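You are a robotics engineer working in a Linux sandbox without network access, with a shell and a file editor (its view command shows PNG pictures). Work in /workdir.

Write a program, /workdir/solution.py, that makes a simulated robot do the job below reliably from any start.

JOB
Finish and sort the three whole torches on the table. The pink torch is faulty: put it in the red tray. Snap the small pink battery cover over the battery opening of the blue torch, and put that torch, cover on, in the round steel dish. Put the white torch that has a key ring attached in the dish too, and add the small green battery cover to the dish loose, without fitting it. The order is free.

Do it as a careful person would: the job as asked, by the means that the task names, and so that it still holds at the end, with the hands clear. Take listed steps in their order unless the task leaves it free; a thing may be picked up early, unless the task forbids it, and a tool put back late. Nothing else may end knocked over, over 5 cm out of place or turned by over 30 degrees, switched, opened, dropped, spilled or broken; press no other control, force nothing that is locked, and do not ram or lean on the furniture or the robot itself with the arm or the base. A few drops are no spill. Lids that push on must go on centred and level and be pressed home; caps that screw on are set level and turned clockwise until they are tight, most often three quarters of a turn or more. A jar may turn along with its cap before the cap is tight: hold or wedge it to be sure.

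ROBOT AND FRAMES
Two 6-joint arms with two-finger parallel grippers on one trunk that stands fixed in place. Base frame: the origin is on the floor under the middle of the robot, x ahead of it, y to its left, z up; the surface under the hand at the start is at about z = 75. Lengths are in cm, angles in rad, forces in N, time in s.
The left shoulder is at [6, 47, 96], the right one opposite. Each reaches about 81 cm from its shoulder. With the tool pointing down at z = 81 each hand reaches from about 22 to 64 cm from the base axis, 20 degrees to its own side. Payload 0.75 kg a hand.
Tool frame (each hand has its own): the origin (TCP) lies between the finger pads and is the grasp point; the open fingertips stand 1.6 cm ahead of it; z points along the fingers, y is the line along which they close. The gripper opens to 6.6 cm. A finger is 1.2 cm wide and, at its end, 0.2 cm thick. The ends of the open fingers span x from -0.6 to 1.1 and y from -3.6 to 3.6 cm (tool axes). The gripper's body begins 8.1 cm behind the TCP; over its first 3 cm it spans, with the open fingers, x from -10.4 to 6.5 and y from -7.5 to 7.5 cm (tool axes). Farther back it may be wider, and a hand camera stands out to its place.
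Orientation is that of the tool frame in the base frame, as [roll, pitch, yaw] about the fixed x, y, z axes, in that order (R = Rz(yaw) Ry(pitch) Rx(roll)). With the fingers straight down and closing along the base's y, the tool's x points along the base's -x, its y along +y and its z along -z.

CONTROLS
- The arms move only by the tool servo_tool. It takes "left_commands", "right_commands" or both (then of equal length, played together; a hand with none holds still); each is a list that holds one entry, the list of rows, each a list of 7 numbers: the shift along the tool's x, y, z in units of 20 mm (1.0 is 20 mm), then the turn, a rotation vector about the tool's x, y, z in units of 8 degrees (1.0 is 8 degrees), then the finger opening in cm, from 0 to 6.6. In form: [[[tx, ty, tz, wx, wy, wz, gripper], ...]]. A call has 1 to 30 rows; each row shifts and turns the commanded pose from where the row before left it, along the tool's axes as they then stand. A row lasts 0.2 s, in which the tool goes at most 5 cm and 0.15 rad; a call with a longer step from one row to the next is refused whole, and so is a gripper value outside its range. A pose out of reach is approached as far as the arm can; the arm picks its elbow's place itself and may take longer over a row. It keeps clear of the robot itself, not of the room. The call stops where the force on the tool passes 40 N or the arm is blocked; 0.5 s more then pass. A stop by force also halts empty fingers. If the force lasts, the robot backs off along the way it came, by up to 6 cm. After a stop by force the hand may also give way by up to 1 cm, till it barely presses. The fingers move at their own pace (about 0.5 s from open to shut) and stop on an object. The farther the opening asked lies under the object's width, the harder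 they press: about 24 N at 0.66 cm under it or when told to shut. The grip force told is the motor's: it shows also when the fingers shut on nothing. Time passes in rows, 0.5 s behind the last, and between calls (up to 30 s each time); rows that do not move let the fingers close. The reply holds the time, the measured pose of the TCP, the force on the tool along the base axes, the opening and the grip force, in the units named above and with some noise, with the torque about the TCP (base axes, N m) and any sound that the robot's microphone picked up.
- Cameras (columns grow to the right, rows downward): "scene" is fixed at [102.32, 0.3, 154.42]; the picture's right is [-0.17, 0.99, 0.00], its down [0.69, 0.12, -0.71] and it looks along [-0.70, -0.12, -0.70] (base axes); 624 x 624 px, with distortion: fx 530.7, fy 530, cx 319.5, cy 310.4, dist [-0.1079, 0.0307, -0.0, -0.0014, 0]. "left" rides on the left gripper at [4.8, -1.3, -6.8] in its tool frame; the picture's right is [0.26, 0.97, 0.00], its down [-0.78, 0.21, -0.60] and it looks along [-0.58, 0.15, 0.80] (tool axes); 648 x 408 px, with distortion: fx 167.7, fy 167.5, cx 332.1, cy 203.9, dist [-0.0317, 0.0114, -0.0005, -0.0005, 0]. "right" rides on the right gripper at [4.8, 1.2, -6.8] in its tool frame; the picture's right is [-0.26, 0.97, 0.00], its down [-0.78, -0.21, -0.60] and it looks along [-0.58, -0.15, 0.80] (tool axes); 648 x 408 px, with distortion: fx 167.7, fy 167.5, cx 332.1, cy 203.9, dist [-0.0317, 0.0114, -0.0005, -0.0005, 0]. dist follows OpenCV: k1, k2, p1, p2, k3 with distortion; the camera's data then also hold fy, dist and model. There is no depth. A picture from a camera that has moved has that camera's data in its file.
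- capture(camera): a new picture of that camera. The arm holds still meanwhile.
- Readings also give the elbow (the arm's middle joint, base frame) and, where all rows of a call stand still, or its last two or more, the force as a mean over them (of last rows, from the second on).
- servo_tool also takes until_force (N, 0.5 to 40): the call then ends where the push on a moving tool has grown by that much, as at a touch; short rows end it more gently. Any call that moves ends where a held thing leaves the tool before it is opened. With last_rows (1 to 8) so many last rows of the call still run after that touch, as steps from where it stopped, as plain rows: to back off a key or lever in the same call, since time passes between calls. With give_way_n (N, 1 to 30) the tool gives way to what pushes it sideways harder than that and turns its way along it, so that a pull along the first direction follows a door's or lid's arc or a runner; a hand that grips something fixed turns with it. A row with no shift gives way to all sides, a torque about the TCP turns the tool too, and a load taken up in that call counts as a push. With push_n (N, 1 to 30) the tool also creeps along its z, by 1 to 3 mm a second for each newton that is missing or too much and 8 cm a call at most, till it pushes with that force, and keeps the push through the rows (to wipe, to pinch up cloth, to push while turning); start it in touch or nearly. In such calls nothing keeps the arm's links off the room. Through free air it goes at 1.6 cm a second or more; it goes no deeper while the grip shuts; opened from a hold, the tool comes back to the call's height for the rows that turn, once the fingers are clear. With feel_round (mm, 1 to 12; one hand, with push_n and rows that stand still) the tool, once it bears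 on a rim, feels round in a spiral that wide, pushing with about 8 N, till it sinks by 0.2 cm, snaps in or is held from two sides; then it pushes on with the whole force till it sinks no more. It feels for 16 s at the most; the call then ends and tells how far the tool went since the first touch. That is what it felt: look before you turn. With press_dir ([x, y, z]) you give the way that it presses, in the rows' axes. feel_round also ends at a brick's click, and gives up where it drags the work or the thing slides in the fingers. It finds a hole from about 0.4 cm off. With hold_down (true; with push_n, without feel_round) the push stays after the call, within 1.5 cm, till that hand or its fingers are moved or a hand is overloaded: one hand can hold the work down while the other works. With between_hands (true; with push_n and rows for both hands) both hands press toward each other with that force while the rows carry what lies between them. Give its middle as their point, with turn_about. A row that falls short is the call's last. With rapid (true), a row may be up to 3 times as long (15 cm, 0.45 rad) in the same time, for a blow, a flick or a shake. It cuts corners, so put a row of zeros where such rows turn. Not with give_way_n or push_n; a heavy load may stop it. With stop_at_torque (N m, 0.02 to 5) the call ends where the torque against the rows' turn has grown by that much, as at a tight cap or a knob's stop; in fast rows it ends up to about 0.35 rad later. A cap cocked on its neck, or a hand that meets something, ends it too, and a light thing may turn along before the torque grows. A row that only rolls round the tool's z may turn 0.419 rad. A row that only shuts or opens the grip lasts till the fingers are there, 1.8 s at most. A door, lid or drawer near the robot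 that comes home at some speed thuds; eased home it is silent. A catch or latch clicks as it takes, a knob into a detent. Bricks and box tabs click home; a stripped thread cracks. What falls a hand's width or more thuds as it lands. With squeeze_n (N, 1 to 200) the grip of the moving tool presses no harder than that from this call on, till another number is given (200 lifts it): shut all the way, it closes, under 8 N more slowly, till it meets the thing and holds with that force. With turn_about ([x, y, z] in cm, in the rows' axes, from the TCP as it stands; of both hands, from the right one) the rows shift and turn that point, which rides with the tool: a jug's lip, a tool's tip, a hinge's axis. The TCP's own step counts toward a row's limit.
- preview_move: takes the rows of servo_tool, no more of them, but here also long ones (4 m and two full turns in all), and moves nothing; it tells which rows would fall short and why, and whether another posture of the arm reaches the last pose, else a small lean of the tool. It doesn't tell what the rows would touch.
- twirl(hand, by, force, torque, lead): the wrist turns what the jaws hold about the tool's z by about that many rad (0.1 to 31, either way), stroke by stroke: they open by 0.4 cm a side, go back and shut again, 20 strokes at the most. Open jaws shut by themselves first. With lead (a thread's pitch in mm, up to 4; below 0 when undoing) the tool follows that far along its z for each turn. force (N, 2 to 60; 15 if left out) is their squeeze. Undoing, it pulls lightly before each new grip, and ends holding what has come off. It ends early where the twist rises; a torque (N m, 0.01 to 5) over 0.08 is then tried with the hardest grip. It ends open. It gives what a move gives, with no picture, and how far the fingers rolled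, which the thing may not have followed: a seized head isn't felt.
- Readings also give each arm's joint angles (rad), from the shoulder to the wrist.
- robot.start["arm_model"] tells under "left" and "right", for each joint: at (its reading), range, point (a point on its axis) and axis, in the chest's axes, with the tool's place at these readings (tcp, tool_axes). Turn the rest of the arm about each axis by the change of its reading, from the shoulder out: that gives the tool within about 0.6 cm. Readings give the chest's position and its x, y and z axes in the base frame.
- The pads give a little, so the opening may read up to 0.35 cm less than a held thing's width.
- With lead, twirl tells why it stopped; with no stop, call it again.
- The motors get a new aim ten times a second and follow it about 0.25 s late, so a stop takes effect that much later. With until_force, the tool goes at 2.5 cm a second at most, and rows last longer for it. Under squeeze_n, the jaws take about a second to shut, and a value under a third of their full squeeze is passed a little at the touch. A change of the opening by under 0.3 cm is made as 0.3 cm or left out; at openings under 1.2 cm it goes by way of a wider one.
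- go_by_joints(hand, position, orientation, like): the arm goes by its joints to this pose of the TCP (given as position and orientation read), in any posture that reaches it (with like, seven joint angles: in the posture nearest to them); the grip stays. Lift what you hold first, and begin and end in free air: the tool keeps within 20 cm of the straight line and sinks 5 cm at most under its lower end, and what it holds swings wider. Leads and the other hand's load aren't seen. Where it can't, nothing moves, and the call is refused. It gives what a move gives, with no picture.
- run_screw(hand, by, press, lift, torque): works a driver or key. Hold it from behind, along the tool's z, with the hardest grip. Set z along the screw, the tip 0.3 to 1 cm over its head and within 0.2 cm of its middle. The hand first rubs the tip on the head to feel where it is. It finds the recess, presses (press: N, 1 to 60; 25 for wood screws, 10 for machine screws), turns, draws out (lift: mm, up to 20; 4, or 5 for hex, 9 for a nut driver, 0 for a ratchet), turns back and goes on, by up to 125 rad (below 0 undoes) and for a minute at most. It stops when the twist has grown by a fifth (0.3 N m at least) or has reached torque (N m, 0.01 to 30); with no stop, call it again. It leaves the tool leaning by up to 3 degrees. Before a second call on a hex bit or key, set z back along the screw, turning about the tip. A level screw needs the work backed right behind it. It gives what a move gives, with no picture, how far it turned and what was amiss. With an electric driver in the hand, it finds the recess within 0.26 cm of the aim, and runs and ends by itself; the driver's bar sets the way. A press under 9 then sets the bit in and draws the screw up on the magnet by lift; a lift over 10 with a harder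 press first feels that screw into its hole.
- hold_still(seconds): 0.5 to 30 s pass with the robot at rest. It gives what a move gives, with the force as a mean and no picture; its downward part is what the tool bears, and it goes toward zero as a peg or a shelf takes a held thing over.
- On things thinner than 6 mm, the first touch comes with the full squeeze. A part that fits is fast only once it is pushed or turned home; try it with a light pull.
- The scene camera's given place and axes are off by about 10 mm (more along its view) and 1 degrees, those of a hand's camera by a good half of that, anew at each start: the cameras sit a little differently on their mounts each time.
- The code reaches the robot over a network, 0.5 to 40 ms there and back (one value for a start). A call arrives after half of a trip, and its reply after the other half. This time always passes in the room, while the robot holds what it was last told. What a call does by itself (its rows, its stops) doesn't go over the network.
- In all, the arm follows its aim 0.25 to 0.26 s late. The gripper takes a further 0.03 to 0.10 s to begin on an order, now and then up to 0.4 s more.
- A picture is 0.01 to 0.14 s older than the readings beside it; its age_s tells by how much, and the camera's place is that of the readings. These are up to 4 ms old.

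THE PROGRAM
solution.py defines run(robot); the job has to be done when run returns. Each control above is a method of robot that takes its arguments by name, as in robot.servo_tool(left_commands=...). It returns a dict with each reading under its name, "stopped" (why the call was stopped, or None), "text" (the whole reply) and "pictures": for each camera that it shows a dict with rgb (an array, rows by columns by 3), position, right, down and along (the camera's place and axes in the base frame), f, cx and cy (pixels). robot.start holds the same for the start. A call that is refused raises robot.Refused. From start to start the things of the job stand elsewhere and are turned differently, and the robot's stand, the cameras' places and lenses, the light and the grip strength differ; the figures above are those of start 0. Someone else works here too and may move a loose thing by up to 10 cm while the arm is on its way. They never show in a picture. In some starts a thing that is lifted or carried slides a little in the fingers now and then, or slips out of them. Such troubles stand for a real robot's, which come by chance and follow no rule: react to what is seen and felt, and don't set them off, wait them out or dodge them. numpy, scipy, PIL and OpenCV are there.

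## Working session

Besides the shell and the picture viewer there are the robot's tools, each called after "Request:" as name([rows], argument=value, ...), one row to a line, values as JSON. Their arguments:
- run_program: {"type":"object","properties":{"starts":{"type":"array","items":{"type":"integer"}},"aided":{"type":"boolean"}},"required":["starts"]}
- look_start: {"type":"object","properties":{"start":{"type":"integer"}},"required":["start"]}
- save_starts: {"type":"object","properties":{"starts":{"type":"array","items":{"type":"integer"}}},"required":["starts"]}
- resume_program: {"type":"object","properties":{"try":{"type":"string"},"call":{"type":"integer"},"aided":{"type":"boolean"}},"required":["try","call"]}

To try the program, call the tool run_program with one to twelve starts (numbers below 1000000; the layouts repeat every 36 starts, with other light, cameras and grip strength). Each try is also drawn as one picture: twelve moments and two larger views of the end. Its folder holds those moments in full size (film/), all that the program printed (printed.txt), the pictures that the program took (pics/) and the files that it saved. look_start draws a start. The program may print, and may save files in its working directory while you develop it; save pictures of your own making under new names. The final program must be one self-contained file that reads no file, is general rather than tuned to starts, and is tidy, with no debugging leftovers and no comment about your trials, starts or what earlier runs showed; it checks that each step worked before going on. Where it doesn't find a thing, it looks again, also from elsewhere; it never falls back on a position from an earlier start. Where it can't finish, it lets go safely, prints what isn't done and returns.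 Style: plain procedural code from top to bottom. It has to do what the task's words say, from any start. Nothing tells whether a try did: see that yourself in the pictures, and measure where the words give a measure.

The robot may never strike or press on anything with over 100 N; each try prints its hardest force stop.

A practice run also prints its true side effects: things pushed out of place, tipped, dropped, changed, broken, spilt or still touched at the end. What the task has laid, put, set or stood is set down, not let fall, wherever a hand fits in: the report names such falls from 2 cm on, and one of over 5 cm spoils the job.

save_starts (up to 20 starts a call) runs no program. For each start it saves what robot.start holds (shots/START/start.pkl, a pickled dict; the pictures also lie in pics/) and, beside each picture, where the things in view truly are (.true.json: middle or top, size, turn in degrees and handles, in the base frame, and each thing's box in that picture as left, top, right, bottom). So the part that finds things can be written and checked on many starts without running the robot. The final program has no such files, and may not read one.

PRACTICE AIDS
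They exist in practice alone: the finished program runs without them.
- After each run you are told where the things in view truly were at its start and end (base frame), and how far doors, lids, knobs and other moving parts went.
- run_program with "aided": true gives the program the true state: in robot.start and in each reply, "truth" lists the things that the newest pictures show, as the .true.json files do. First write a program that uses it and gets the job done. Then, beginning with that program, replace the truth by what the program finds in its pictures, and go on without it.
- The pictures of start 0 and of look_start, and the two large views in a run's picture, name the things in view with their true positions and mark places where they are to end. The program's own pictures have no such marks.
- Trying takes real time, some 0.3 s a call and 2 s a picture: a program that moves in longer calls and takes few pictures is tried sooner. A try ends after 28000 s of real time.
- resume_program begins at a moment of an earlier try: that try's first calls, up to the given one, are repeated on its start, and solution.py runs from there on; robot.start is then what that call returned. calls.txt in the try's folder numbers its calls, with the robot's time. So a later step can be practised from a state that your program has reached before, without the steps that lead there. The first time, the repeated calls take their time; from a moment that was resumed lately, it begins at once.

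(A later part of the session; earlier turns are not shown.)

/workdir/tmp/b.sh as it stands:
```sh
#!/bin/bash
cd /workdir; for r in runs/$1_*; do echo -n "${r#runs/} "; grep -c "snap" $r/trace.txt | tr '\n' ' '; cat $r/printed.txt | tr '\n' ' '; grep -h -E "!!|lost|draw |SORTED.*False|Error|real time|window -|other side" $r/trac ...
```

Request:
run_program(starts=[2045,2046,2052,2053,2054,2055,2056,2057,2058,2059,2060,2061])

```text
start 2045: the program ran to its end; ended at 541 s after 275 calls; force stops 0; side effects: none; picture: runs/091_start2045/film.png
truly, at the start (base frame, cm): torch middle [40.5, 3.6, 76.5], turned 139.0 degrees; red reject tray middle [31.4, 27.6, 76.7], turned 166.0 degrees; covered torch middle [21.5, -18.1, 76.5], turned 171.0 degrees; steel parts dish middle [47.7, -26.6, 76.7], turned -108.0 degrees; battery cover middle [31.1, -16.9, 75.2], turned 5.0 degrees; torch middle [59.9, -32.9, 76.2], turned -69.0 degrees; hair tie middle [61.7, -46.2, 81.1], turned 90.0 degrees; tuck box lid middle [62.0, -47.0, 80.4], turned to -0.0 degrees (shut 0.0, open 150.0); tuck box middle [61.7, -47.0, 77.7], turned 90.0 degrees; battery cover middle [30.0, 0.0, 75.2], turned 90.0 degrees; tumbler lid middle [73.7, -41.6, 92.5], turned 90.0 degrees; drinking tumbler middle [73.7, -41.6, 83.4], turned 90.0 degrees; mating upper half middle [52.0, 3.8, 75.7], turned 41.0 degrees; sponge middle [59.5, -66.0, 76.6]; index card middle [46.0, -67.0, 75.1], turned 90.0 degrees; lower shell middle [53.5, -0.1, 75.7], turned 71.0 degrees
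truly, at the end (base frame, cm): red reject tray middle [31.4, 27.6, 76.7], turned 166.0 degrees; covered torch middle [48.4, -27.9, 76.9], turned 14.0 degrees; steel parts dish middle [47.6, -26.6, 76.7], turned -109.0 degrees; torch middle [47.3, -25.4, 76.7], turned 14.0 degrees; press lever middle [48.9, 41.2, 100.2], turned to -0.0 degrees (shut 0.0, open 100.0); press ram middle [54.0, 37.0, 91.0], slid to -0.0 (shut 0.0, open 5.2); battery cover middle [47.6, -27.6, 78.7], turned 15.0 degrees; screw jar middle [41.0, 56.0, 78.0], turned 90.0 degrees; hair tie middle [61.7, -46.2, 81.1], turned 90.0 degrees; tuck box lid middle [62.0, -47.0, 80.4], turned to -0.0 degrees (shut 0.0, open 150.0); tuck box middle [61.7, -47.0, 77.7], turned 90.0 degrees; index card middle [46.0, -67.0, 75.1], turned 90.0 degrees; light module middle [53.1, -12.0, 75.5], turned -96.0 degrees; light module middle [57.0, -15.9, 75.5], turned -80.0 degrees
truly, parts that move: tuck box lid turns from 0 (shut) to 150 (open) degrees: -0 at the start, -0 to -0 on the way, -0 at the end; press lever turns from 0 (shut) to 100 (open) degrees: -0 at the start, -0 to -0 on the way, -0 at the end; press ram slides from 0 (shut) to 52 (open) mm: -0 at the start, -0 to -0 on the way, -0 at the end; screwdriver direction slider slides from 0 (shut) to 7 (open) mm: 0 at the start, 0 to 0 on the way, 0 at the end; screwdriver run key slides from 0 (shut) to 2 (open) mm: -0 at the start, -0 to -0 on the way, -0 at the end; torch button slides from 0 (shut) to 1 (open) mm: -0 at the start, -0 to -0 on the way, -0 at the end; module switch slides from 0 (shut) to 0 (open) mm: -0 at the start, -0 to -0 on the way, -0 at the end

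start 2046: the program ran to its end; ended at 1804 s after 738 calls; force stops 0; side effects: none; picture: runs/091_start2046/film.png
truly, at the start (base frame, cm): torch middle [48.1, 2.4, 76.5], turned -122.0 degrees; red reject tray middle [37.7, 38.4, 76.7], turned 19.0 degrees; covered torch middle [21.6, -3.0, 76.5], turned -102.0 degrees; steel parts dish middle [43.9, -17.5, 76.7], turned 82.0 degrees; battery cover middle [38.6, -31.6, 75.2], turned -164.0 degrees; torch middle [64.9, -22.9, 76.2], turned -69.0 degrees; battery cover middle [35.0, 10.0, 75.2], turned 90.0 degrees; mating upper half middle [57.0, 13.8, 75.7], turned 41.0 degrees; lower shell middle [58.5, 9.9, 75.7], turned 71.0 degrees; light module middle [58.4, 3.9, 75.7], turned -131.0 degrees; light module middle [58.1, -1.9, 75.5], turned -96.0 degrees; light module middle [62.0, -5.9, 75.5], turned -80.0 degrees; light module middle [61.6, 2.3, 75.7], turned -106.0 degrees; light module middle [62.3, -0.5, 75.7], turned 59.0 degrees; mating upper half middle [63.0, 9.4, 75.7], turned -166.0 degrees; hair tie middle [66.7, -36.2, 81.1], turned 90.0 degrees
truly, at the end (base frame, cm): torch middle [38.5, 41.4, 76.9], turned -29.0 degrees; red reject tray middle [37.7, 38.4, 76.7], turned 19.0 degrees; covered torch middle [45.8, -18.1, 76.9], turned 58.0 degrees; steel parts dish middle [44.0, -17.4, 76.7], turned 82.0 degrees; battery cover middle [44.2, -17.4, 75.6], turned -130.0 degrees; torch middle [43.6, -15.5, 76.9], turned -136.0 degrees; press lever middle [53.9, 51.2, 100.2], turned to -0.0 degrees (shut 0.0, open 100.0); battery cover middle [44.9, -18.4, 78.7], turned 56.0 degrees; press ram middle [59.0, 47.0, 91.0], slid to -0.0 (shut 0.0, open 5.2);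 microfibre cloth middle [29.8, -66.3, 75.3], its own corners [[40.7, -76.5, 75.3], [40.2, -56.0, 75.3], [19.6, -56.5, 75.3], [20.1, -76.9, 75.4]], 100% lying open; index card middle [51.0, -57.0, 75.1], turned 90.0 degrees; screw jar middle [46.0, 66.0, 78.0], turned 90.0 degrees; hair tie middle [66.7, -36.2, 81.1], turned 90.0 degrees; mating upper half middle [57.0, 13.8, 75.7], turned 41.0 degrees; tuck box lid middle [67.0, -37.0, 80.4], turned to -0.0 degrees (shut 0.0, open 150.0)
truly, parts that move: press lever turns from 0 (shut) to 100 (open) degrees: -0 at the start, -0 to -0 on the way, -0 at the end; press ram slides from 0 (shut) to 52 (open) mm: -0 at the start, -0 to -0 on the way, -0 at the end; tuck box lid turns from 0 (shut) to 150 (open) degrees: -0 at the start, -0 to -0 on the way, -0 at the end; screwdriver direction slider slides from 0 (shut) to 7 (open) mm: 0 at the start, 0 to 0 on the way, 0 at the end; module switch slides from 0 (shut) to 0 (open) mm: -0 at the start, -0 to -0 on the way, -0 at the end; torch button slides from 0 (shut) to 1 (open) mm: -0 at the start, -0 to -0 on the way, -0 at the end; screwdriver run key slides from 0 (shut) to 2 (open) mm: -0 at the start, -0 to -0 on the way, -0 at the end
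Not done: the pink torch is not in the tray.

start 2052: the program ran to its end; ended at 561 s after 293 calls; force stops 0; side effects: none; picture: runs/091_start2052/film.png
truly, at the start (base frame, cm): torch middle [47.0, 13.6, 76.5], turned 27.0 degrees; red reject tray middle [25.6, 23.2, 76.7], turned 152.0 degrees; covered torch middle [24.8, 6.5, 76.5], turned -31.0 degrees; steel parts dish middle [41.7, -13.1, 76.7], turned -73.0 degrees; battery cover middle [21.7, -24.2, 75.2], turned 134.0 degrees; torch middle [64.9, -22.9, 76.2], turned -69.0 degrees; battery cover middle [35.0, 10.0, 75.2], turned 90.0 degrees; index card middle [51.0, -57.0, 75.1], turned 90.0 degrees; microfibre cloth middle [29.8, -66.3, 75.3], its own corners [[40.6, -76.5, 75.3], [40.1, -56.1, 75.3], [19.5, -56.5, 75.3], [20.0, -76.9, 75.4]], 100% lying open; hair tie middle [66.7, -36.2, 81.1], turned 90.0 degrees; tuck box lid middle [67.0, -37.0, 80.4], turned to -0.0 degrees (shut 0.0, open 150.0); mating upper half middle [57.0, 13.8, 75.7], turned 41.0 degrees; sponge middle [64.5, -56.0, 76.6]; lower shell middle [58.5, 9.9, 75.7], turned 71.0 degrees; tuck box middle [66.7, -37.0, 77.7], turned 90.0 degrees; light module middle [58.4, 3.9, 75.7], turned -131.0 degrees
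truly, at the end (base frame, cm): torch middle [28.1, 26.8, 77.0], turned 148.0 degrees; red reject tray middle [25.6, 23.2, 76.7], turned 152.0 degrees; covered torch middle [43.4, -14.2, 76.9], turned 49.0 degrees; steel parts dish middle [41.7, -13.1, 76.7], turned -73.0 degrees; battery cover middle [41.5, -13.1, 75.6], turned 45.0 degrees; torch middle [40.9, -12.3, 76.9], turned 35.0 degrees; press lever middle [53.9, 51.2, 100.2], turned to -0.0 degrees (shut 0.0, open 100.0); press ram middle [59.0, 47.0, 91.0], slid to -0.0 (shut 0.0, open 5.2); battery cover middle [42.6, -14.4, 78.7], turned 46.0 degrees; microfibre cloth middle [29.8, -66.3, 75.3], its own corners [[40.6, -76.5, 75.3], [40.1, -56.1, 75.3], [19.5, -56.5, 75.3], [20.0, -76.9, 75.4]], 100% lying open; index card middle [51.0, -57.0, 75.1], turned 90.0 degrees; screw jar middle [46.0, 66.0, 78.0], turned 90.0 degrees; hair tie middle [66.7, -36.2, 81.1], turned 90.0 degrees; tuck box lid middle [67.0, -37.0, 80.4], turned to -0.0 degrees (shut 0.0, open 150.0)
truly, parts that move: tuck box lid turns from 0 (shut) to 150 (open) degrees: -0 at the start, -0 to -0 on the way, -0 at the end; press lever turns from 0 (shut) to 100 (open) degrees: -0 at the start, -0 to -0 on the way, -0 at the end; press ram slides from 0 (shut) to 52 (open) mm: -0 at the start, -0 to -0 on the way, -0 at the end; torch button slides from 0 (shut) to 1 (open) mm: -0 at the start, -0 to -0 on the way, -0 at the end; module switch slides from 0 (shut) to 0 (open) mm: -0 at the start, -0 to -0 on the way, -0 at the end

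start 2053: the program ran to its end; ended at 460 s after 237 calls; force stops 0; side effects: none; picture: runs/091_start2053/film.png
truly, at the start (base frame, cm): torch middle [44.3, -4.1, 76.5], turned 104.0 degrees; red reject tray middle [36.6, 19.6, 76.7], turned -25.0 degrees; covered torch middle [26.1, -21.1, 76.5], turned 177.0 degrees; steel parts dish middle [44.5, -27.9, 76.7], turned 110.0 degrees; battery cover middle [33.1, -21.7, 75.2], turned 172.0 degrees; torch middle [64.9, -32.9, 76.2], turned -69.0 degrees; battery cover middle [35.0, 0.0, 75.2], turned 90.0 degrees; hair tie middle [66.7, -46.2, 81.1], turned 90.0 degrees; tuck box lid middle [67.0, -47.0, 80.4], turned to -0.0 degrees (shut 0.0, open 150.0); tuck box middle [66.7, -47.0, 77.7], turned 90.0 degrees; light module middle [62.0, -15.9, 75.5], turned -80.0 degrees; light module middle [58.1, -12.0, 75.5], turned -96.0 degrees; light module middle [67.7, -20.7, 75.7], turned -17.0 degrees; tumbler lid middle [78.7, -41.6, 92.5], turned 90.0 degrees; light module middle [62.3, -10.5, 75.7], turned 59.0 degrees; mating upper half middle [57.0, 3.8, 75.7], turned 41.0 degrees
truly, at the end (base frame, cm): torch middle [34.5, 18.5, 76.6], turned 117.0 degrees; red reject tray middle [36.6, 19.6, 76.7], turned -25.0 degrees; covered torch middle [44.7, -29.6, 76.7], turned 25.0 degrees; steel parts dish middle [44.5, -27.9, 76.7], turned 110.0 degrees; battery cover middle [44.6, -27.9, 75.6], turned 31.0 degrees; torch middle [43.8, -26.5, 76.7], turned 24.0 degrees; battery cover middle [43.3, -28.6, 77.7], turned 25.0 degrees; press ram middle [59.0, 37.0, 91.0], slid to -0.0 (shut 0.0, open 5.2); hair tie middle [66.7, -46.2, 81.1], turned 90.0 degrees
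truly, parts that move: tuck box lid turns from 0 (shut) to 150 (open) degrees: -0 at the start, -0 to -0 on the way, -0 at the end; press lever turns from 0 (shut) to 100 (open) degrees: -0 at the start, -0 to -0 on the way, -0 at the end; press ram slides from 0 (shut) to 52 (open) mm: -0 at the start, -0 to -0 on the way, -0 at the end; screwdriver direction slider slides from 0 (shut) to 7 (open) mm: 0 at the start, 0 to 0 on the way, 0 at the end; screwdriver run key slides from 0 (shut) to 2 (open) mm: -0 at the start, -0 to -0 on the way, -0 at the end; torch button slides from 0 (shut) to 1 (open) mm: -0 at the start, -0 to -0 on the way, -0 at the end

start 2054: the program ran to its end; ended at 976 s after 438 calls; force stops 0; side effects: none; picture: runs/091_start2054/film.png
truly, at the start (base frame, cm): torch middle [41.8, 1.5, 76.5], turned -125.0 degrees; red reject tray middle [33.0, 27.9, 76.7], turned 164.0 degrees; covered torch middle [32.5, 1.1, 76.5], turned 34.0 degrees; steel parts dish middle [49.8, -17.5, 76.7], turned 13.0 degrees; battery cover middle [37.1, -26.3, 75.2], turned -37.0 degrees; torch middle [64.9, -22.9, 76.2], turned -69.0 degrees; battery cover middle [35.0, 10.0, 75.2], turned 90.0 degrees; mating upper half middle [57.0, 13.8, 75.7], turned 41.0 degrees; lower shell middle [58.5, 9.9, 75.7], turned 71.0 degrees; light module middle [58.4, 3.9, 75.7], turned -131.0 degrees; light module middle [58.1, -2.0, 75.5], turned -96.0 degrees; light module middle [62.0, -5.9, 75.5], turned -80.0 degrees; hair tie middle [66.7, -36.2, 81.1], turned 90.0 degrees; mating upper half middle [63.0, 9.3, 75.7], turned -166.0 degrees; light module middle [61.6, 2.3, 75.7], turned -106.0 degrees; light module middle [62.3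, -0.5, 75.7], turned 59.0 degrees
truly, at the end (base frame, cm): torch middle [30.8, 26.0, 76.9], turned 127.0 degrees; red reject tray middle [33.0, 27.9, 76.7], turned 164.0 degrees; covered torch middle [51.6, -18.2, 76.8], turned 60.0 degrees; steel parts dish middle [49.8, -17.5, 76.7], turned 13.0 degrees; torch middle [49.1, -16.0, 76.8], turned 43.0 degrees; press lever middle [53.9, 51.2, 100.2], turned to -0.0 degrees (shut 0.0, open 100.0); press ram middle [59.0, 47.0, 91.0], slid to -0.0 (shut 0.0, open 5.2); battery cover middle [50.6, -18.5, 78.7], turned 58.0 degrees; microfibre cloth middle [29.8, -66.3, 75.3], its own corners [[40.6, -76.5, 75.3], [40.1, -56.1, 75.3], [19.5, -56.5, 75.3], [20.0, -76.9, 75.4]], 100% lying open; index card middle [51.0, -57.0, 75.1], turned 90.0 degrees; hair tie middle [66.7, -36.2, 81.1], turned 90.0 degrees; tuck box lid middle [67.0, -37.0, 80.4], turned to -0.0 degrees (shut 0.0, open 150.0)
truly, parts that move: press lever turns from 0 (shut) to 100 (open) degrees: -0 at the start, -0 to -0 on the way, -0 at the end; press ram slides from 0 (shut) to 52 (open) mm: -0 at the start, -0 to -0 on the way, -0 at the end; tuck box lid turns from 0 (shut) to 150 (open) degrees: -0 at the start, -0 to -0 on the way, -0 at the end; screwdriver direction slider slides from 0 (shut) to 7 (open) mm: 0 at the start, 0 to 0 on the way, 0 at the end; torch button slides from 0 (shut) to 1 (open) mm: -0 at the start, -0 to -0 on the way, -0 at the end

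start 2055: the program ran to its end; ended at 510 s after 268 calls; force stops 0; side effects: none; picture: runs/091_start2055/film.png
truly, at the start (base frame, cm): torch middle [53.2, 15.4, 76.5], turned -9.0 degrees; red reject tray middle [38.5, 29.1, 76.7], turned 147.0 degrees; covered torch middle [27.9, 3.1, 76.5], turned 164.0 degrees; steel parts dish middle [50.3, -14.0, 76.7], turned -81.0 degrees; battery cover middle [43.9, -30.7, 75.2], turned 20.0 degrees; torch middle [69.9, -27.9, 76.2], turned -69.0 degrees; battery cover middle [40.0, 5.0, 75.2], turned 90.0 degrees; light module middle [63.1, -7.0, 75.5], turned -96.0 degrees; light module middle [67.0, -10.9, 75.5], turned -80.0 degrees; light module middle [63.4, -1.1, 75.7], turned -131.0 degrees; light module middle [67.3, -5.5, 75.7], turned 59.0 degrees; light module middle [66.6, -2.7, 75.7], turned -106.0 degrees; lower shell middle [63.5, 4.9, 75.7], turned 71.0 degrees; light module middle [72.7, -15.7, 75.7], turned -17.0 degrees; light module middle [71.5, -7.5, 75.7], turned -95.0 degrees; mating upper half middle [62.0, 8.8, 75.7], turned 41.0 degrees
truly, at the end (base frame, cm): torch middle [38.5, 26.8, 76.6], turned -5.0 degrees; red reject tray middle [38.5, 29.1, 76.7], turned 147.0 degrees; covered torch middle [51.9, -16.1, 76.7], turned 50.0 degrees; steel parts dish middle [50.3, -14.0, 76.7], turned -81.0 degrees; battery cover middle [50.3, -13.9, 75.6], turned 27.0 degrees; torch middle [49.5, -12.6, 76.7], turned 32.0 degrees; press lever middle [58.9, 46.2, 100.2], turned to -0.0 degrees (shut 0.0, open 100.0); press ram middle [64.0, 42.0, 91.0], slid to -0.0 (shut 0.0, open 5.2); battery cover middle [52.5, -17.8, 77.8], turned 50.0 degrees; microfibre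 cloth middle [34.8, -71.3, 75.3], its own corners [[45.6, -81.5, 75.3], [45.1, -61.1, 75.3], [24.5, -61.5, 75.3], [25.0, -81.9, 75.4]], 100% lying open; index card middle [56.0, -62.0, 75.1], turned 90.0 degrees
truly, parts that move: press lever turns from 0 (shut) to 100 (open) degrees: -0 at the start, -0 to -0 on the way, -0 at the end; press ram slides from 0 (shut) to 52 (open) mm: -0 at the start, -0 to -0 on the way, -0 at the end; screwdriver direction slider slides from 0 (shut) to 7 (open) mm: 0 at the start, 0 to 0 on the way, 0 at the end; tuck box lid turns from 0 (shut) to 150 (open) degrees: -0 at the start, -0 to -0 on the way, -0 at the end; torch button slides from 0 (shut) to 1 (open) mm: -0 at the start, -0 to -0 on the way, -0 at the end

start 2056: the program ran to its end; ended at 513 s after 298 calls; force stops 0; side effects: none; picture: runs/091_start2056/film.png
truly, at the start (base frame, cm): torch middle [47.4, 20.1, 76.5], turned -119.0 degrees; red reject tray middle [31.9, 35.6, 76.7], turned -26.0 degrees; covered torch middle [28.8, -13.3, 76.5], turned -148.0 degrees; steel parts dish middle [49.4, -12.9, 76.7], turned -7.0 degrees; battery cover middle [25.3, -21.4, 75.2], turned 85.0 degrees; torch middle [64.9, -22.9, 76.2], turned -69.0 degrees; battery cover middle [35.0, 10.0, 75.2], turned 90.0 degrees; light module middle [58.1, -2.0, 75.5], turned -96.0 degrees; light module middle [62.0, -5.9, 75.5], turned -80.0 degrees; light module middle [62.3, -0.5, 75.7], turned 59.0 degrees; light module middle [58.4, 3.9, 75.7], turned -131.0 degrees; light module middle [67.7, -10.7, 75.7], turned -17.0 degrees; light module middle [61.6, 2.3, 75.7], turned -106.0 degrees; light module middle [66.5, -2.5, 75.7], turned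 -95.0 degrees; hair tie middle [66.7, -36.2, 81.1], turned 90.0 degrees; lower shell middle [58.5, 9.9, 75.7], turned 71.0 degrees
truly, at the end (base frame, cm): torch middle [34.6, 39.0, 77.0], turned -37.0 degrees; red reject tray middle [31.9, 35.6, 76.7], turned -26.0 degrees; covered torch middle [50.6, -13.4, 76.6], turned 53.0 degrees; steel parts dish middle [49.4, -12.8, 76.7], turned -8.0 degrees; torch middle [48.7, -10.8, 76.8], turned -133.0 degrees; press lever middle [53.9, 51.2, 100.2], turned to -0.0 degrees (shut 0.0, open 100.0); press ram middle [59.0, 47.0, 91.0], slid to -0.0 (shut 0.0, open 5.2); microfibre cloth middle [29.8, -66.3, 75.3], its own corners [[40.6, -76.5, 75.3], [40.1, -56.1, 75.3], [19.5, -56.5, 75.3], [20.0, -76.9, 75.4]], 100% lying open; battery cover middle [48.8, -13.2, 77.6], turned 52.0 degrees; index card middle [51.0, -57.0, 75.1], turned 90.0 degrees; screw jar middle [46.0, 66.0, 78.0], turned 90.0 degrees; hair tie middle [66.7, -36.2, 81.1], turned 90.0 degrees; tuck box lid middle [67.0, -37.0, 80.4], turned to -0.0 degrees (shut 0.0, open 150.0); mating upper half middle [57.0, 13.8, 75.7], turned 41.0 degrees
truly, parts that move: press lever turns from 0 (shut) to 100 (open) degrees: -0 at the start, -0 to -0 on the way, -0 at the end; press ram slides from 0 (shut) to 52 (open) mm: -0 at the start, -0 to -0 on the way, -0 at the end; screwdriver direction slider slides from 0 (shut) to 7 (open) mm: 0 at the start, 0 to 0 on the way, 0 at the end; tuck box lid turns from 0 (shut) to 150 (open) degrees: -0 at the start, -0 to -0 on the way, -0 at the end; torch button slides from 0 (shut) to 1 (open) mm: -0 at the start, -0 to -0 on the way, -0 at the end

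start 2057: the program ran to its end; ended at 482 s after 253 calls; force stops 0; side effects: none; picture: runs/091_start2057/film.png
truly, at the start (base frame, cm): torch middle [45.6, -5.5, 76.5], turned -179.0 degrees; red reject tray middle [31.3, 23.2, 76.7], turned 168.0 degrees; covered torch middle [25.7, -4.7, 76.5], turned -99.0 degrees; steel parts dish middle [39.9, -19.5, 76.7], turned 26.0 degrees; battery cover middle [25.2, -20.5, 75.2], turned 40.0 degrees; torch middle [60.0, -32.9, 76.2], turned -69.0 degrees; battery cover middle [30.0, 0.0, 75.2], turned 90.0 degrees; mating upper half middle [52.0, 3.8, 75.7], turned 41.0 degrees; lower shell middle [53.5, -0.1, 75.7], turned 71.0 degrees; light module middle [53.4, -6.1, 75.7], turned -131.0 degrees; mating upper half middle [58.0, -0.6, 75.7], turned -166.0 degrees; light module middle [53.1, -12.0, 75.5], turned -96.0 degrees; light module middle [56.6, -7.7, 75.7], turned -106.0 degrees; mating upper half middle [59.9, 3.5, 75.5], turned 161.0 degrees; mating upper half middle [59.1, -3.6, 75.9], turned 112.0 degrees; light module middle [57.3, -10.5, 75.7], turned 59.0 degrees
truly, at the end (base frame, cm): torch middle [33.0, 24.4, 76.6], turned -55.0 degrees; red reject tray middle [31.3, 23.2, 76.7], turned 168.0 degrees; covered torch middle [41.1, -21.2, 76.6], turned 47.0 degrees; steel parts dish middle [39.9, -19.5, 76.7], turned 26.0 degrees; torch middle [39.0, -18.3, 76.6], turned -136.0 degrees; press lever middle [48.9, 41.2, 100.2], turned to -0.0 degrees (shut 0.0, open 100.0); press ram middle [54.0, 37.0, 91.0], slid to -0.0 (shut 0.0, open 5.2); battery cover middle [39.2, -20.8, 77.2], turned 47.0 degrees; screw jar middle [41.0, 56.0, 78.0], turned 90.0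 degrees; hair tie middle [61.7, -46.2, 81.1], turned 90.0 degrees; tuck box lid middle [62.0, -47.0, 80.4], turned to -0.0 degrees (shut 0.0, open 150.0); tuck box middle [61.7, -47.0, 77.7], turned 90.0 degrees; index card middle [46.0, -67.0, 75.1], turned 90.0 degrees; light module middle [53.1, -12.0, 75.5], turned -96.0 degrees; light module middle [57.0, -15.9, 75.5], turned -80.0 degrees
truly, parts that move: press lever turns from 0 (shut) to 100 (open) degrees: -0 at the start, -0 to -0 on the way, -0 at the end; press ram slides from 0 (shut) to 52 (open) mm: -0 at the start, -0 to -0 on the way, -0 at the end; screwdriver direction slider slides from 0 (shut) to 7 (open) mm: 0 at the start, 0 to 0 on the way, 0 at the end; screwdriver run key slides from 0 (shut) to 2 (open) mm: -0 at the start, -0 to -0 on the way, -0 at the end; tuck box lid turns from 0 (shut) to 150 (open) degrees: -0 at the start, -0 to -0 on the way, -0 at the end; torch button slides from 0 (shut) to 1 (open) mm: -0 at the start, -0 to -0 on the way, -0 at the end; module switch slides from 0 (shut) to 0 (open) mm: -0 at the start, -0 to -0 on the way, -0 at the end

start 2058: the program ran to its end; ended at 635 s after 319 calls; force stops 0; side effects: none; picture: runs/091_start2058/film.png
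truly, at the start (base frame, cm): torch middle [42.4, -2.0, 76.5], turned -31.0 degrees; red reject tray middle [39.8, 24.6, 76.7], turned -28.0 degrees; covered torch middle [26.7, 1.2, 76.5], turned -16.0 degrees; steel parts dish middle [50.5, -24.6, 76.7], turned 79.0 degrees; battery cover middle [38.0, -17.8, 75.2], turned -100.0 degrees; torch middle [65.0, -32.9, 76.2], turned -69.0 degrees; battery cover middle [35.0, 0.0, 75.2], turned 90.0 degrees; mating upper half middle [57.0, 3.8, 75.7], turned 41.0 degrees; lower shell middle [58.5, -0.1, 75.7], turned 71.0 degrees; press lever middle [53.9, 41.2, 100.2], turned to -0.0 degrees (shut 0.0, open 100.0); light module middle [58.4, -6.1, 75.7], turned -131.0 degrees; press ram middle [59.0, 37.0, 91.0], slid to -0.0 (shut 0.0, open 5.2); mating upper half middle [63.0, -0.6, 75.7], turned -166.0 degrees; mating upper half middle [64.9, 3.5, 75.5], turned 161.0 degrees; light module middle [58.1, -11.9, 75.5], turned -96.0 degrees; light module middle [61.6, -7.7, 75.7], turned -106.0 degrees
truly, at the end (base frame, cm): torch middle [40.0, 22.2, 76.6], turned -6.0 degrees; red reject tray middle [39.8, 24.6, 76.7], turned -28.0 degrees; covered torch middle [50.9, -26.6, 76.6], turned 28.0 degrees; steel parts dish middle [50.5, -24.6, 76.7], turned 79.0 degrees; battery cover middle [50.6, -24.4, 75.6], turned 19.0 degrees; torch middle [50.2, -23.0, 76.6], turned 21.0 degrees; press lever middle [53.9, 41.2, 100.2], turned to -0.0 degrees (shut 0.0, open 100.0); press ram middle [59.0, 37.0, 91.0], slid to -0.0 (shut 0.0, open 5.2); battery cover middle [49.2, -25.4, 76.9], turned 28.0 degrees; pliers middle [29.9, 73.8, 75.8], turned -180.0 degrees; hair tie middle [66.7, -46.2, 81.1], turned 90.0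 degrees
truly, parts that move: press lever turns from 0 (shut) to 100 (open) degrees: -0 at the start, -0 to -0 on the way, -0 at the end; press ram slides from 0 (shut) to 52 (open) mm: -0 at the start, -0 to -0 on the way, -0 at the end; screwdriver direction slider slides from 0 (shut) to 7 (open) mm: 0 at the start, 0 to 0 on the way, 0 at the end; screwdriver run key slides from 0 (shut) to 2 (open) mm: -0 at the start, -0 to -0 on the way, -0 at the end; torch button slides from 0 (shut) to 1 (open) mm: -0 at the start, -0 to -0 on the way, -0 at the end; tuck box lid turns from 0 (shut) to 150 (open) degrees: -0 at the start, -0 to -0 on the way, -0 at the end; module switch slides from 0 (shut) to 0 (open) mm: -0 at the start, -0 to -0 on the way, -0 at the end

start 2059: the program ran to its end; ended at 535 s after 280 calls; force stops 0; side effects: none; picture: runs/091_start2059/film.png
truly, at the start (base frame, cm): torch middle [40.0, -0.7, 76.5], turned -109.0 degrees; red reject tray middle [26.3, 26.4, 76.7], turned -47.0 degrees; covered torch middle [25.8, -19.2, 76.5], turned 4.0 degrees; steel parts dish middle [37.9, -17.0, 76.7], turned -161.0 degrees; battery cover middle [33.2, -27.7, 75.2], turned -134.0 degrees; torch middle [59.9, -27.9, 76.2], turned -69.0 degrees; hair tie middle [61.7, -41.2, 81.1], turned 90.0 degrees; tuck box lid middle [62.0, -42.0, 80.4], turned to -0.0 degrees (shut 0.0, open 150.0); battery cover middle [30.0, 5.0, 75.2], turned 90.0 degrees; tuck box middle [61.7, -42.0, 77.7], turned 90.0 degrees; sponge middle [59.5, -61.0, 76.6]; index card middle [46.0, -62.0, 75.1], turned 90.0 degrees; tumbler lid middle [73.7, -36.6, 92.5], turned 90.0 degrees; mating upper half middle [52.0, 8.8, 75.7],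 turned 41.0 degrees; lower shell middle [53.5, 4.9, 75.7], turned 71.0 degrees; light module middle [53.4, -1.1, 75.7], turned -131.0 degrees
truly, at the end (base frame, cm): torch middle [27.1, 27.5, 76.6], turned -68.0 degrees; red reject tray middle [26.3, 26.4, 76.7], turned -48.0 degrees; covered torch middle [39.9, -18.0, 76.6], turned -143.0 degrees; steel parts dish middle [37.9, -17.0, 76.7], turned -161.0 degrees; battery cover middle [37.8, -17.0, 75.6], turned -137.0 degrees; torch middle [37.0, -16.4, 76.8], turned 32.0 degrees; press lever middle [48.9, 46.2, 100.2], turned to -0.0 degrees (shut 0.0, open 100.0); press ram middle [54.0, 42.0, 91.0], slid to -0.0 (shut 0.0, open 5.2); battery cover middle [39.7, -16.2, 77.6], turned -143.0 degrees; hair tie middle [61.7, -41.2, 81.1], turned 90.0 degrees; tuck box lid middle [62.0, -42.0, 80.4], turned to -0.0 degrees (shut 0.0, open 150.0); index card middle [46.0, -62.0, 75.1], turned 90.0 degrees; tuck box middle [61.7, -42.0, 77.7], turned 90.0 degrees; microfibre cloth middle [24.8, -71.3, 75.3], its own corners [[35.6, -81.5, 75.3], [35.1, -61.1, 75.3], [14.5, -61.5, 75.3], [15.0, -81.9, 75.4]], 100% lying open; mating upper half middle [52.0, 8.8, 75.7], turned 41.0 degrees
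truly, parts that move: tuck box lid turns from 0 (shut) to 150 (open) degrees: -0 at the start, -0 to -0 on the way, -0 at the end; press lever turns from 0 (shut) to 100 (open) degrees: -0 at the start, -0 to -0 on the way, -0 at the end; press ram slides from 0 (shut) to 52 (open) mm: -0 at the start, -0 to -0 on the way, -0 at the end; screwdriver direction slider slides from 0 (shut) to 7 (open) mm: 0 at the start, 0 to 0 on the way, 0 at the end; screwdriver run key slides from 0 (shut) to 2 (open) mm: -0 at the start, -0 to -0 on the way, -0 at the end; module switch slides from 0 (shut) to 0 (open) mm: -0 at the start, -0 to -0 on the way, -0 at the end; torch button slides from 0 (shut) to 1 (open) mm: -0 at the start, -0 to -0 on the way, -0 at the end

start 2060: the program ran to its end; ended at 549 s after 287 calls; force stops 0; side effects: none; picture: runs/091_start2060/film.png
truly, at the start (base frame, cm): torch middle [42.1, 8.3, 76.5], turned 111.0 degrees; red reject tray middle [35.3, 32.2, 76.7], turned 95.0 degrees; covered torch middle [22.9, -1.1, 76.5], turned 20.0 degrees; steel parts dish middle [40.3, -9.6, 76.7], turned 71.0 degrees; battery cover middle [30.0, -37.7, 75.2], turned 2.0 degrees; torch middle [59.9, -27.9, 76.2], turned -69.0 degrees; battery cover middle [30.0, 5.0, 75.2], turned 90.0 degrees; light module middle [53.1, -7.0, 75.5], turned -96.0 degrees; light module middle [57.0, -10.9, 75.5], turned -80.0 degrees; light module middle [57.3, -5.5, 75.7], turned 59.0 degrees; light module middle [53.4, -1.1, 75.7], turned -131.0 degrees; light module middle [62.7, -15.7, 75.7], turned -17.0 degrees; hair tie middle [61.7, -41.2, 81.1], turned 90.0 degrees; light module middle [56.6, -2.7, 75.7], turned -106.0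 degrees; tuck box lid middle [62.0, -42.0, 80.4], turned to -0.0 degrees (shut 0.0, open 150.0); mating upper half middle [52.0, 8.8, 75.7], turned 41.0 degrees
truly, at the end (base frame, cm): torch middle [36.4, 34.2, 76.6], turned 169.0 degrees; red reject tray middle [35.3, 32.2, 76.7], turned 94.0 degrees; covered torch middle [41.1, -10.9, 76.6], turned 44.0 degrees; steel parts dish middle [40.3, -9.6, 76.7], turned 71.0 degrees; torch middle [38.9, -8.2, 76.8], turned 27.0 degrees; press lever middle [48.9, 46.2, 100.2], turned to -0.0 degrees (shut 0.0, open 100.0); press ram middle [54.0, 42.0, 91.0], slid to -0.0 (shut 0.0, open 5.2); screw jar middle [41.0, 61.0, 78.0], turned 90.0 degrees; battery cover middle [39.1, -10.2, 77.0], turned 43.0 degrees; hair tie middle [61.7, -41.2, 81.1], turned 90.0 degrees; index card middle [46.0, -62.0, 75.1], turned 90.0 degrees; tuck box lid middle [62.0, -42.0, 80.4], turned to -0.0 degrees (shut 0.0, open 150.0); tuck box middle [61.7, -42.0, 77.7], turned 90.0 degrees; microfibre cloth middle [24.8, -71.3, 75.3], its own corners [[35.6, -81.5, 75.3], [35.1, -61.1, 75.3], [14.5, -61.5, 75.3], [15.0, -81.9, 75.4]], 100% lying open; mating upper half middle [52.0, 8.8, 75.7], turned 41.0 degrees
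truly, parts that move: tuck box lid turns from 0 (shut) to 150 (open) degrees: -0 at the start, -0 to -0 on the way, -0 at the end; press lever turns from 0 (shut) to 100 (open) degrees: -0 at the start, -0 to -0 on the way, -0 at the end; press ram slides from 0 (shut) to 52 (open) mm: -0 at the start, -0 to -0 on the way, -0 at the end; screwdriver direction slider slides from 0 (shut) to 7 (open) mm: 0 at the start, 0 to 0 on the way, 0 at the end; screwdriver run key slides from 0 (shut) to 2 (open) mm: -0 at the start, -0 to -0 on the way, -0 at the end; torch button slides from 0 (shut) to 1 (open) mm: -0 at the start, -0 to -0 on the way, -0 at the end; module switch slides from 0 (shut) to 0 (open) mm: -0 at the start, -0 to -0 on the way, -0 at the end

start 2061: the program ran to its end; ended at 439 s after 225 calls; force stops 0; side effects: none; picture: runs/091_start2061/film.png
truly, at the start (base frame, cm): torch middle [43.5, 10.0, 76.5], turned 60.0 degrees; red reject tray middle [38.0, 25.3, 76.7], turned 36.0 degrees; covered torch middle [36.8, -17.0, 76.5], turned 109.0 degrees; steel parts dish middle [50.3, -19.1, 76.7], turned -76.0 degrees; battery cover middle [26.9, -25.1, 75.2], turned -110.0 degrees; torch middle [64.9, -27.9, 76.2], turned -69.0 degrees; battery cover middle [35.0, 5.0, 75.2], turned 90.0 degrees; light module middle [58.1, -7.0, 75.5], turned -96.0 degrees; mating upper half middle [57.0, 8.8, 75.7], turned 41.0 degrees; light module middle [62.0, -10.9, 75.5], turned -80.0 degrees; lower shell middle [58.5, 4.9, 75.7], turned 71.0 degrees
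truly, at the end (base frame, cm): torch middle [36.0, 24.5, 76.6], turned 122.0 degrees; red reject tray middle [38.0, 25.3, 76.7], turned 36.0 degrees; covered torch middle [50.7, -21.1, 76.6], turned 12.0 degrees; steel parts dish middle [50.3, -19.1, 76.7], turned -76.0 degrees; torch middle [49.8, -17.7, 76.8], turned 17.0 degrees; press lever middle [53.9, 46.2, 100.2], turned to -0.0 degrees (shut 0.0, open 100.0); press ram middle [59.0, 42.0, 91.0], slid to -0.0 (shut 0.0, open 5.2); battery cover middle [50.2, -23.1, 76.9], turned 12.0 degrees; screw jar middle [46.0, 61.0, 78.0], turned 90.0 degrees; microfibre cloth middle [29.8, -71.3, 75.3], its own corners [[40.6, -81.5, 75.3], [40.1, -61.1, 75.3], [19.5, -61.5, 75.3], [20.0, -81.9, 75.4]], 100% lying open; index card middle [51.0, -62.0, 75.1], turned 90.0 degrees; hair tie middle [66.7, -41.2, 81.1], turned 90.0 degrees; tuck box lid middle [67.0, -42.0, 80.4], turned to -0.0 degrees (shut 0.0, open 150.0)
truly, parts that move: press lever turns from 0 (shut) to 100 (open) degrees: -0 at the start, -0 to -0 on the way, -0 at the end; press ram slides from 0 (shut) to 52 (open) mm: -0 at the start, -0 to -0 on the way, -0 at the end; screwdriver direction slider slides from 0 (shut) to 7 (open) mm: 0 at the start, 0 to 0 on the way, 0 at the end; screwdriver run key slides from 0 (shut) to 2 (open) mm: -0 at the start, -0 to -0 on the way, -0 at the end; tuck box lid turns from 0 (shut) to 150 (open) degrees: -0 at the start, -0 to -0 on the way, -0 at the end; torch button slides from 0 (shut) to 1 (open) mm: -0 at the start, -0 to -0 on the way, -0 at the end
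```

```bash
cd /workdir; tmp/b.sh 091 | cut -c1-400; ls runs | tail -15; wc -l dev/*.py solution.py
```

```text
091_start2045 1 72 SORTED green cover False False|275 |
091_start2046 1 Not done: the pink torch is not in the tray. 86 SORTED pink torch True False|141 SORTED pink torch False False|196 SORTED pink torch False False|463 SORTED pink torch False False|518 SORTED pink torch False False|573 SORTED pink torch False False|628 SORTED pink torch False False|683 SORTED pink torch False False|738 SORTED pink torch False False|738 |
091_start2052 1 53 draw right 2.3 6.2 |293 |
091_start2053 1 237 |
091_start2054 1 161 SORTED blue torch False False|212 SORTED blue torch False False|397 !! drop|397 lost pink cover 0.0|438 |
091_start2055 1 65 SORTED green cover False False|268 |
091_start2056 1 298 |
091_start2057 1 253 |
091_start2058 1 65 SORTED green cover False False|319 |
091_start2059 1 280 |
091_start2060 1 287 |
091_start2061 1 225 |
088_start2051
089_start2046
090_start2046
091_start2045
091_start2046
091_start2052
091_start2053
091_start2054
091_start2055
091_start2056
091_start2057
091_start2058
091_start2059
091_start2060
091_start2061
   358 dev/act.py
   230 dev/arm.py
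     9 dev/axial.py
    42 dev/base.py
    44 dev/col.py
    10 dev/crop.py
    38 dev/e1.py
    57 dev/e10.py
    60 dev/e11.py
    24 dev/e12.py
    25 dev/e2.py
    29 dev/e3.py
    31 dev/e4.py
    13 dev/e5.py
    29 dev/e6.py
    61 dev/e7.py
    19 dev/e8.py
    20 dev/e9.py
    13 dev/esc.py
   132 dev/find.py
    71 dev/fing.py
    13 dev/flip.py
   122 dev/geo.py
    21 dev/hg.py
    30 dev/hook.py
    25 dev/hook2.py
   292 dev/job.py
    40 dev/kin.py
   105 dev/models.py
    11 dev/mont.py
     6 dev/old.py
     1 dev/only.py
   194 dev/plan.py
   140 dev/reg.py
   105 dev/see.py
    86 dev/shape.py
    78 dev/spy.py
    26 dev/util.py
    29 dev/x1.py
    23 dev/x10.py
    27 dev/x2.py
    14 dev/x3.py
    21 dev/x4.py
     9 dev/x5.py
    11 dev/x6.py
     5 dev/x7.py
    23 dev/x8.py
    20 dev/x9.py
  1997 solution.py
  4789 total
```

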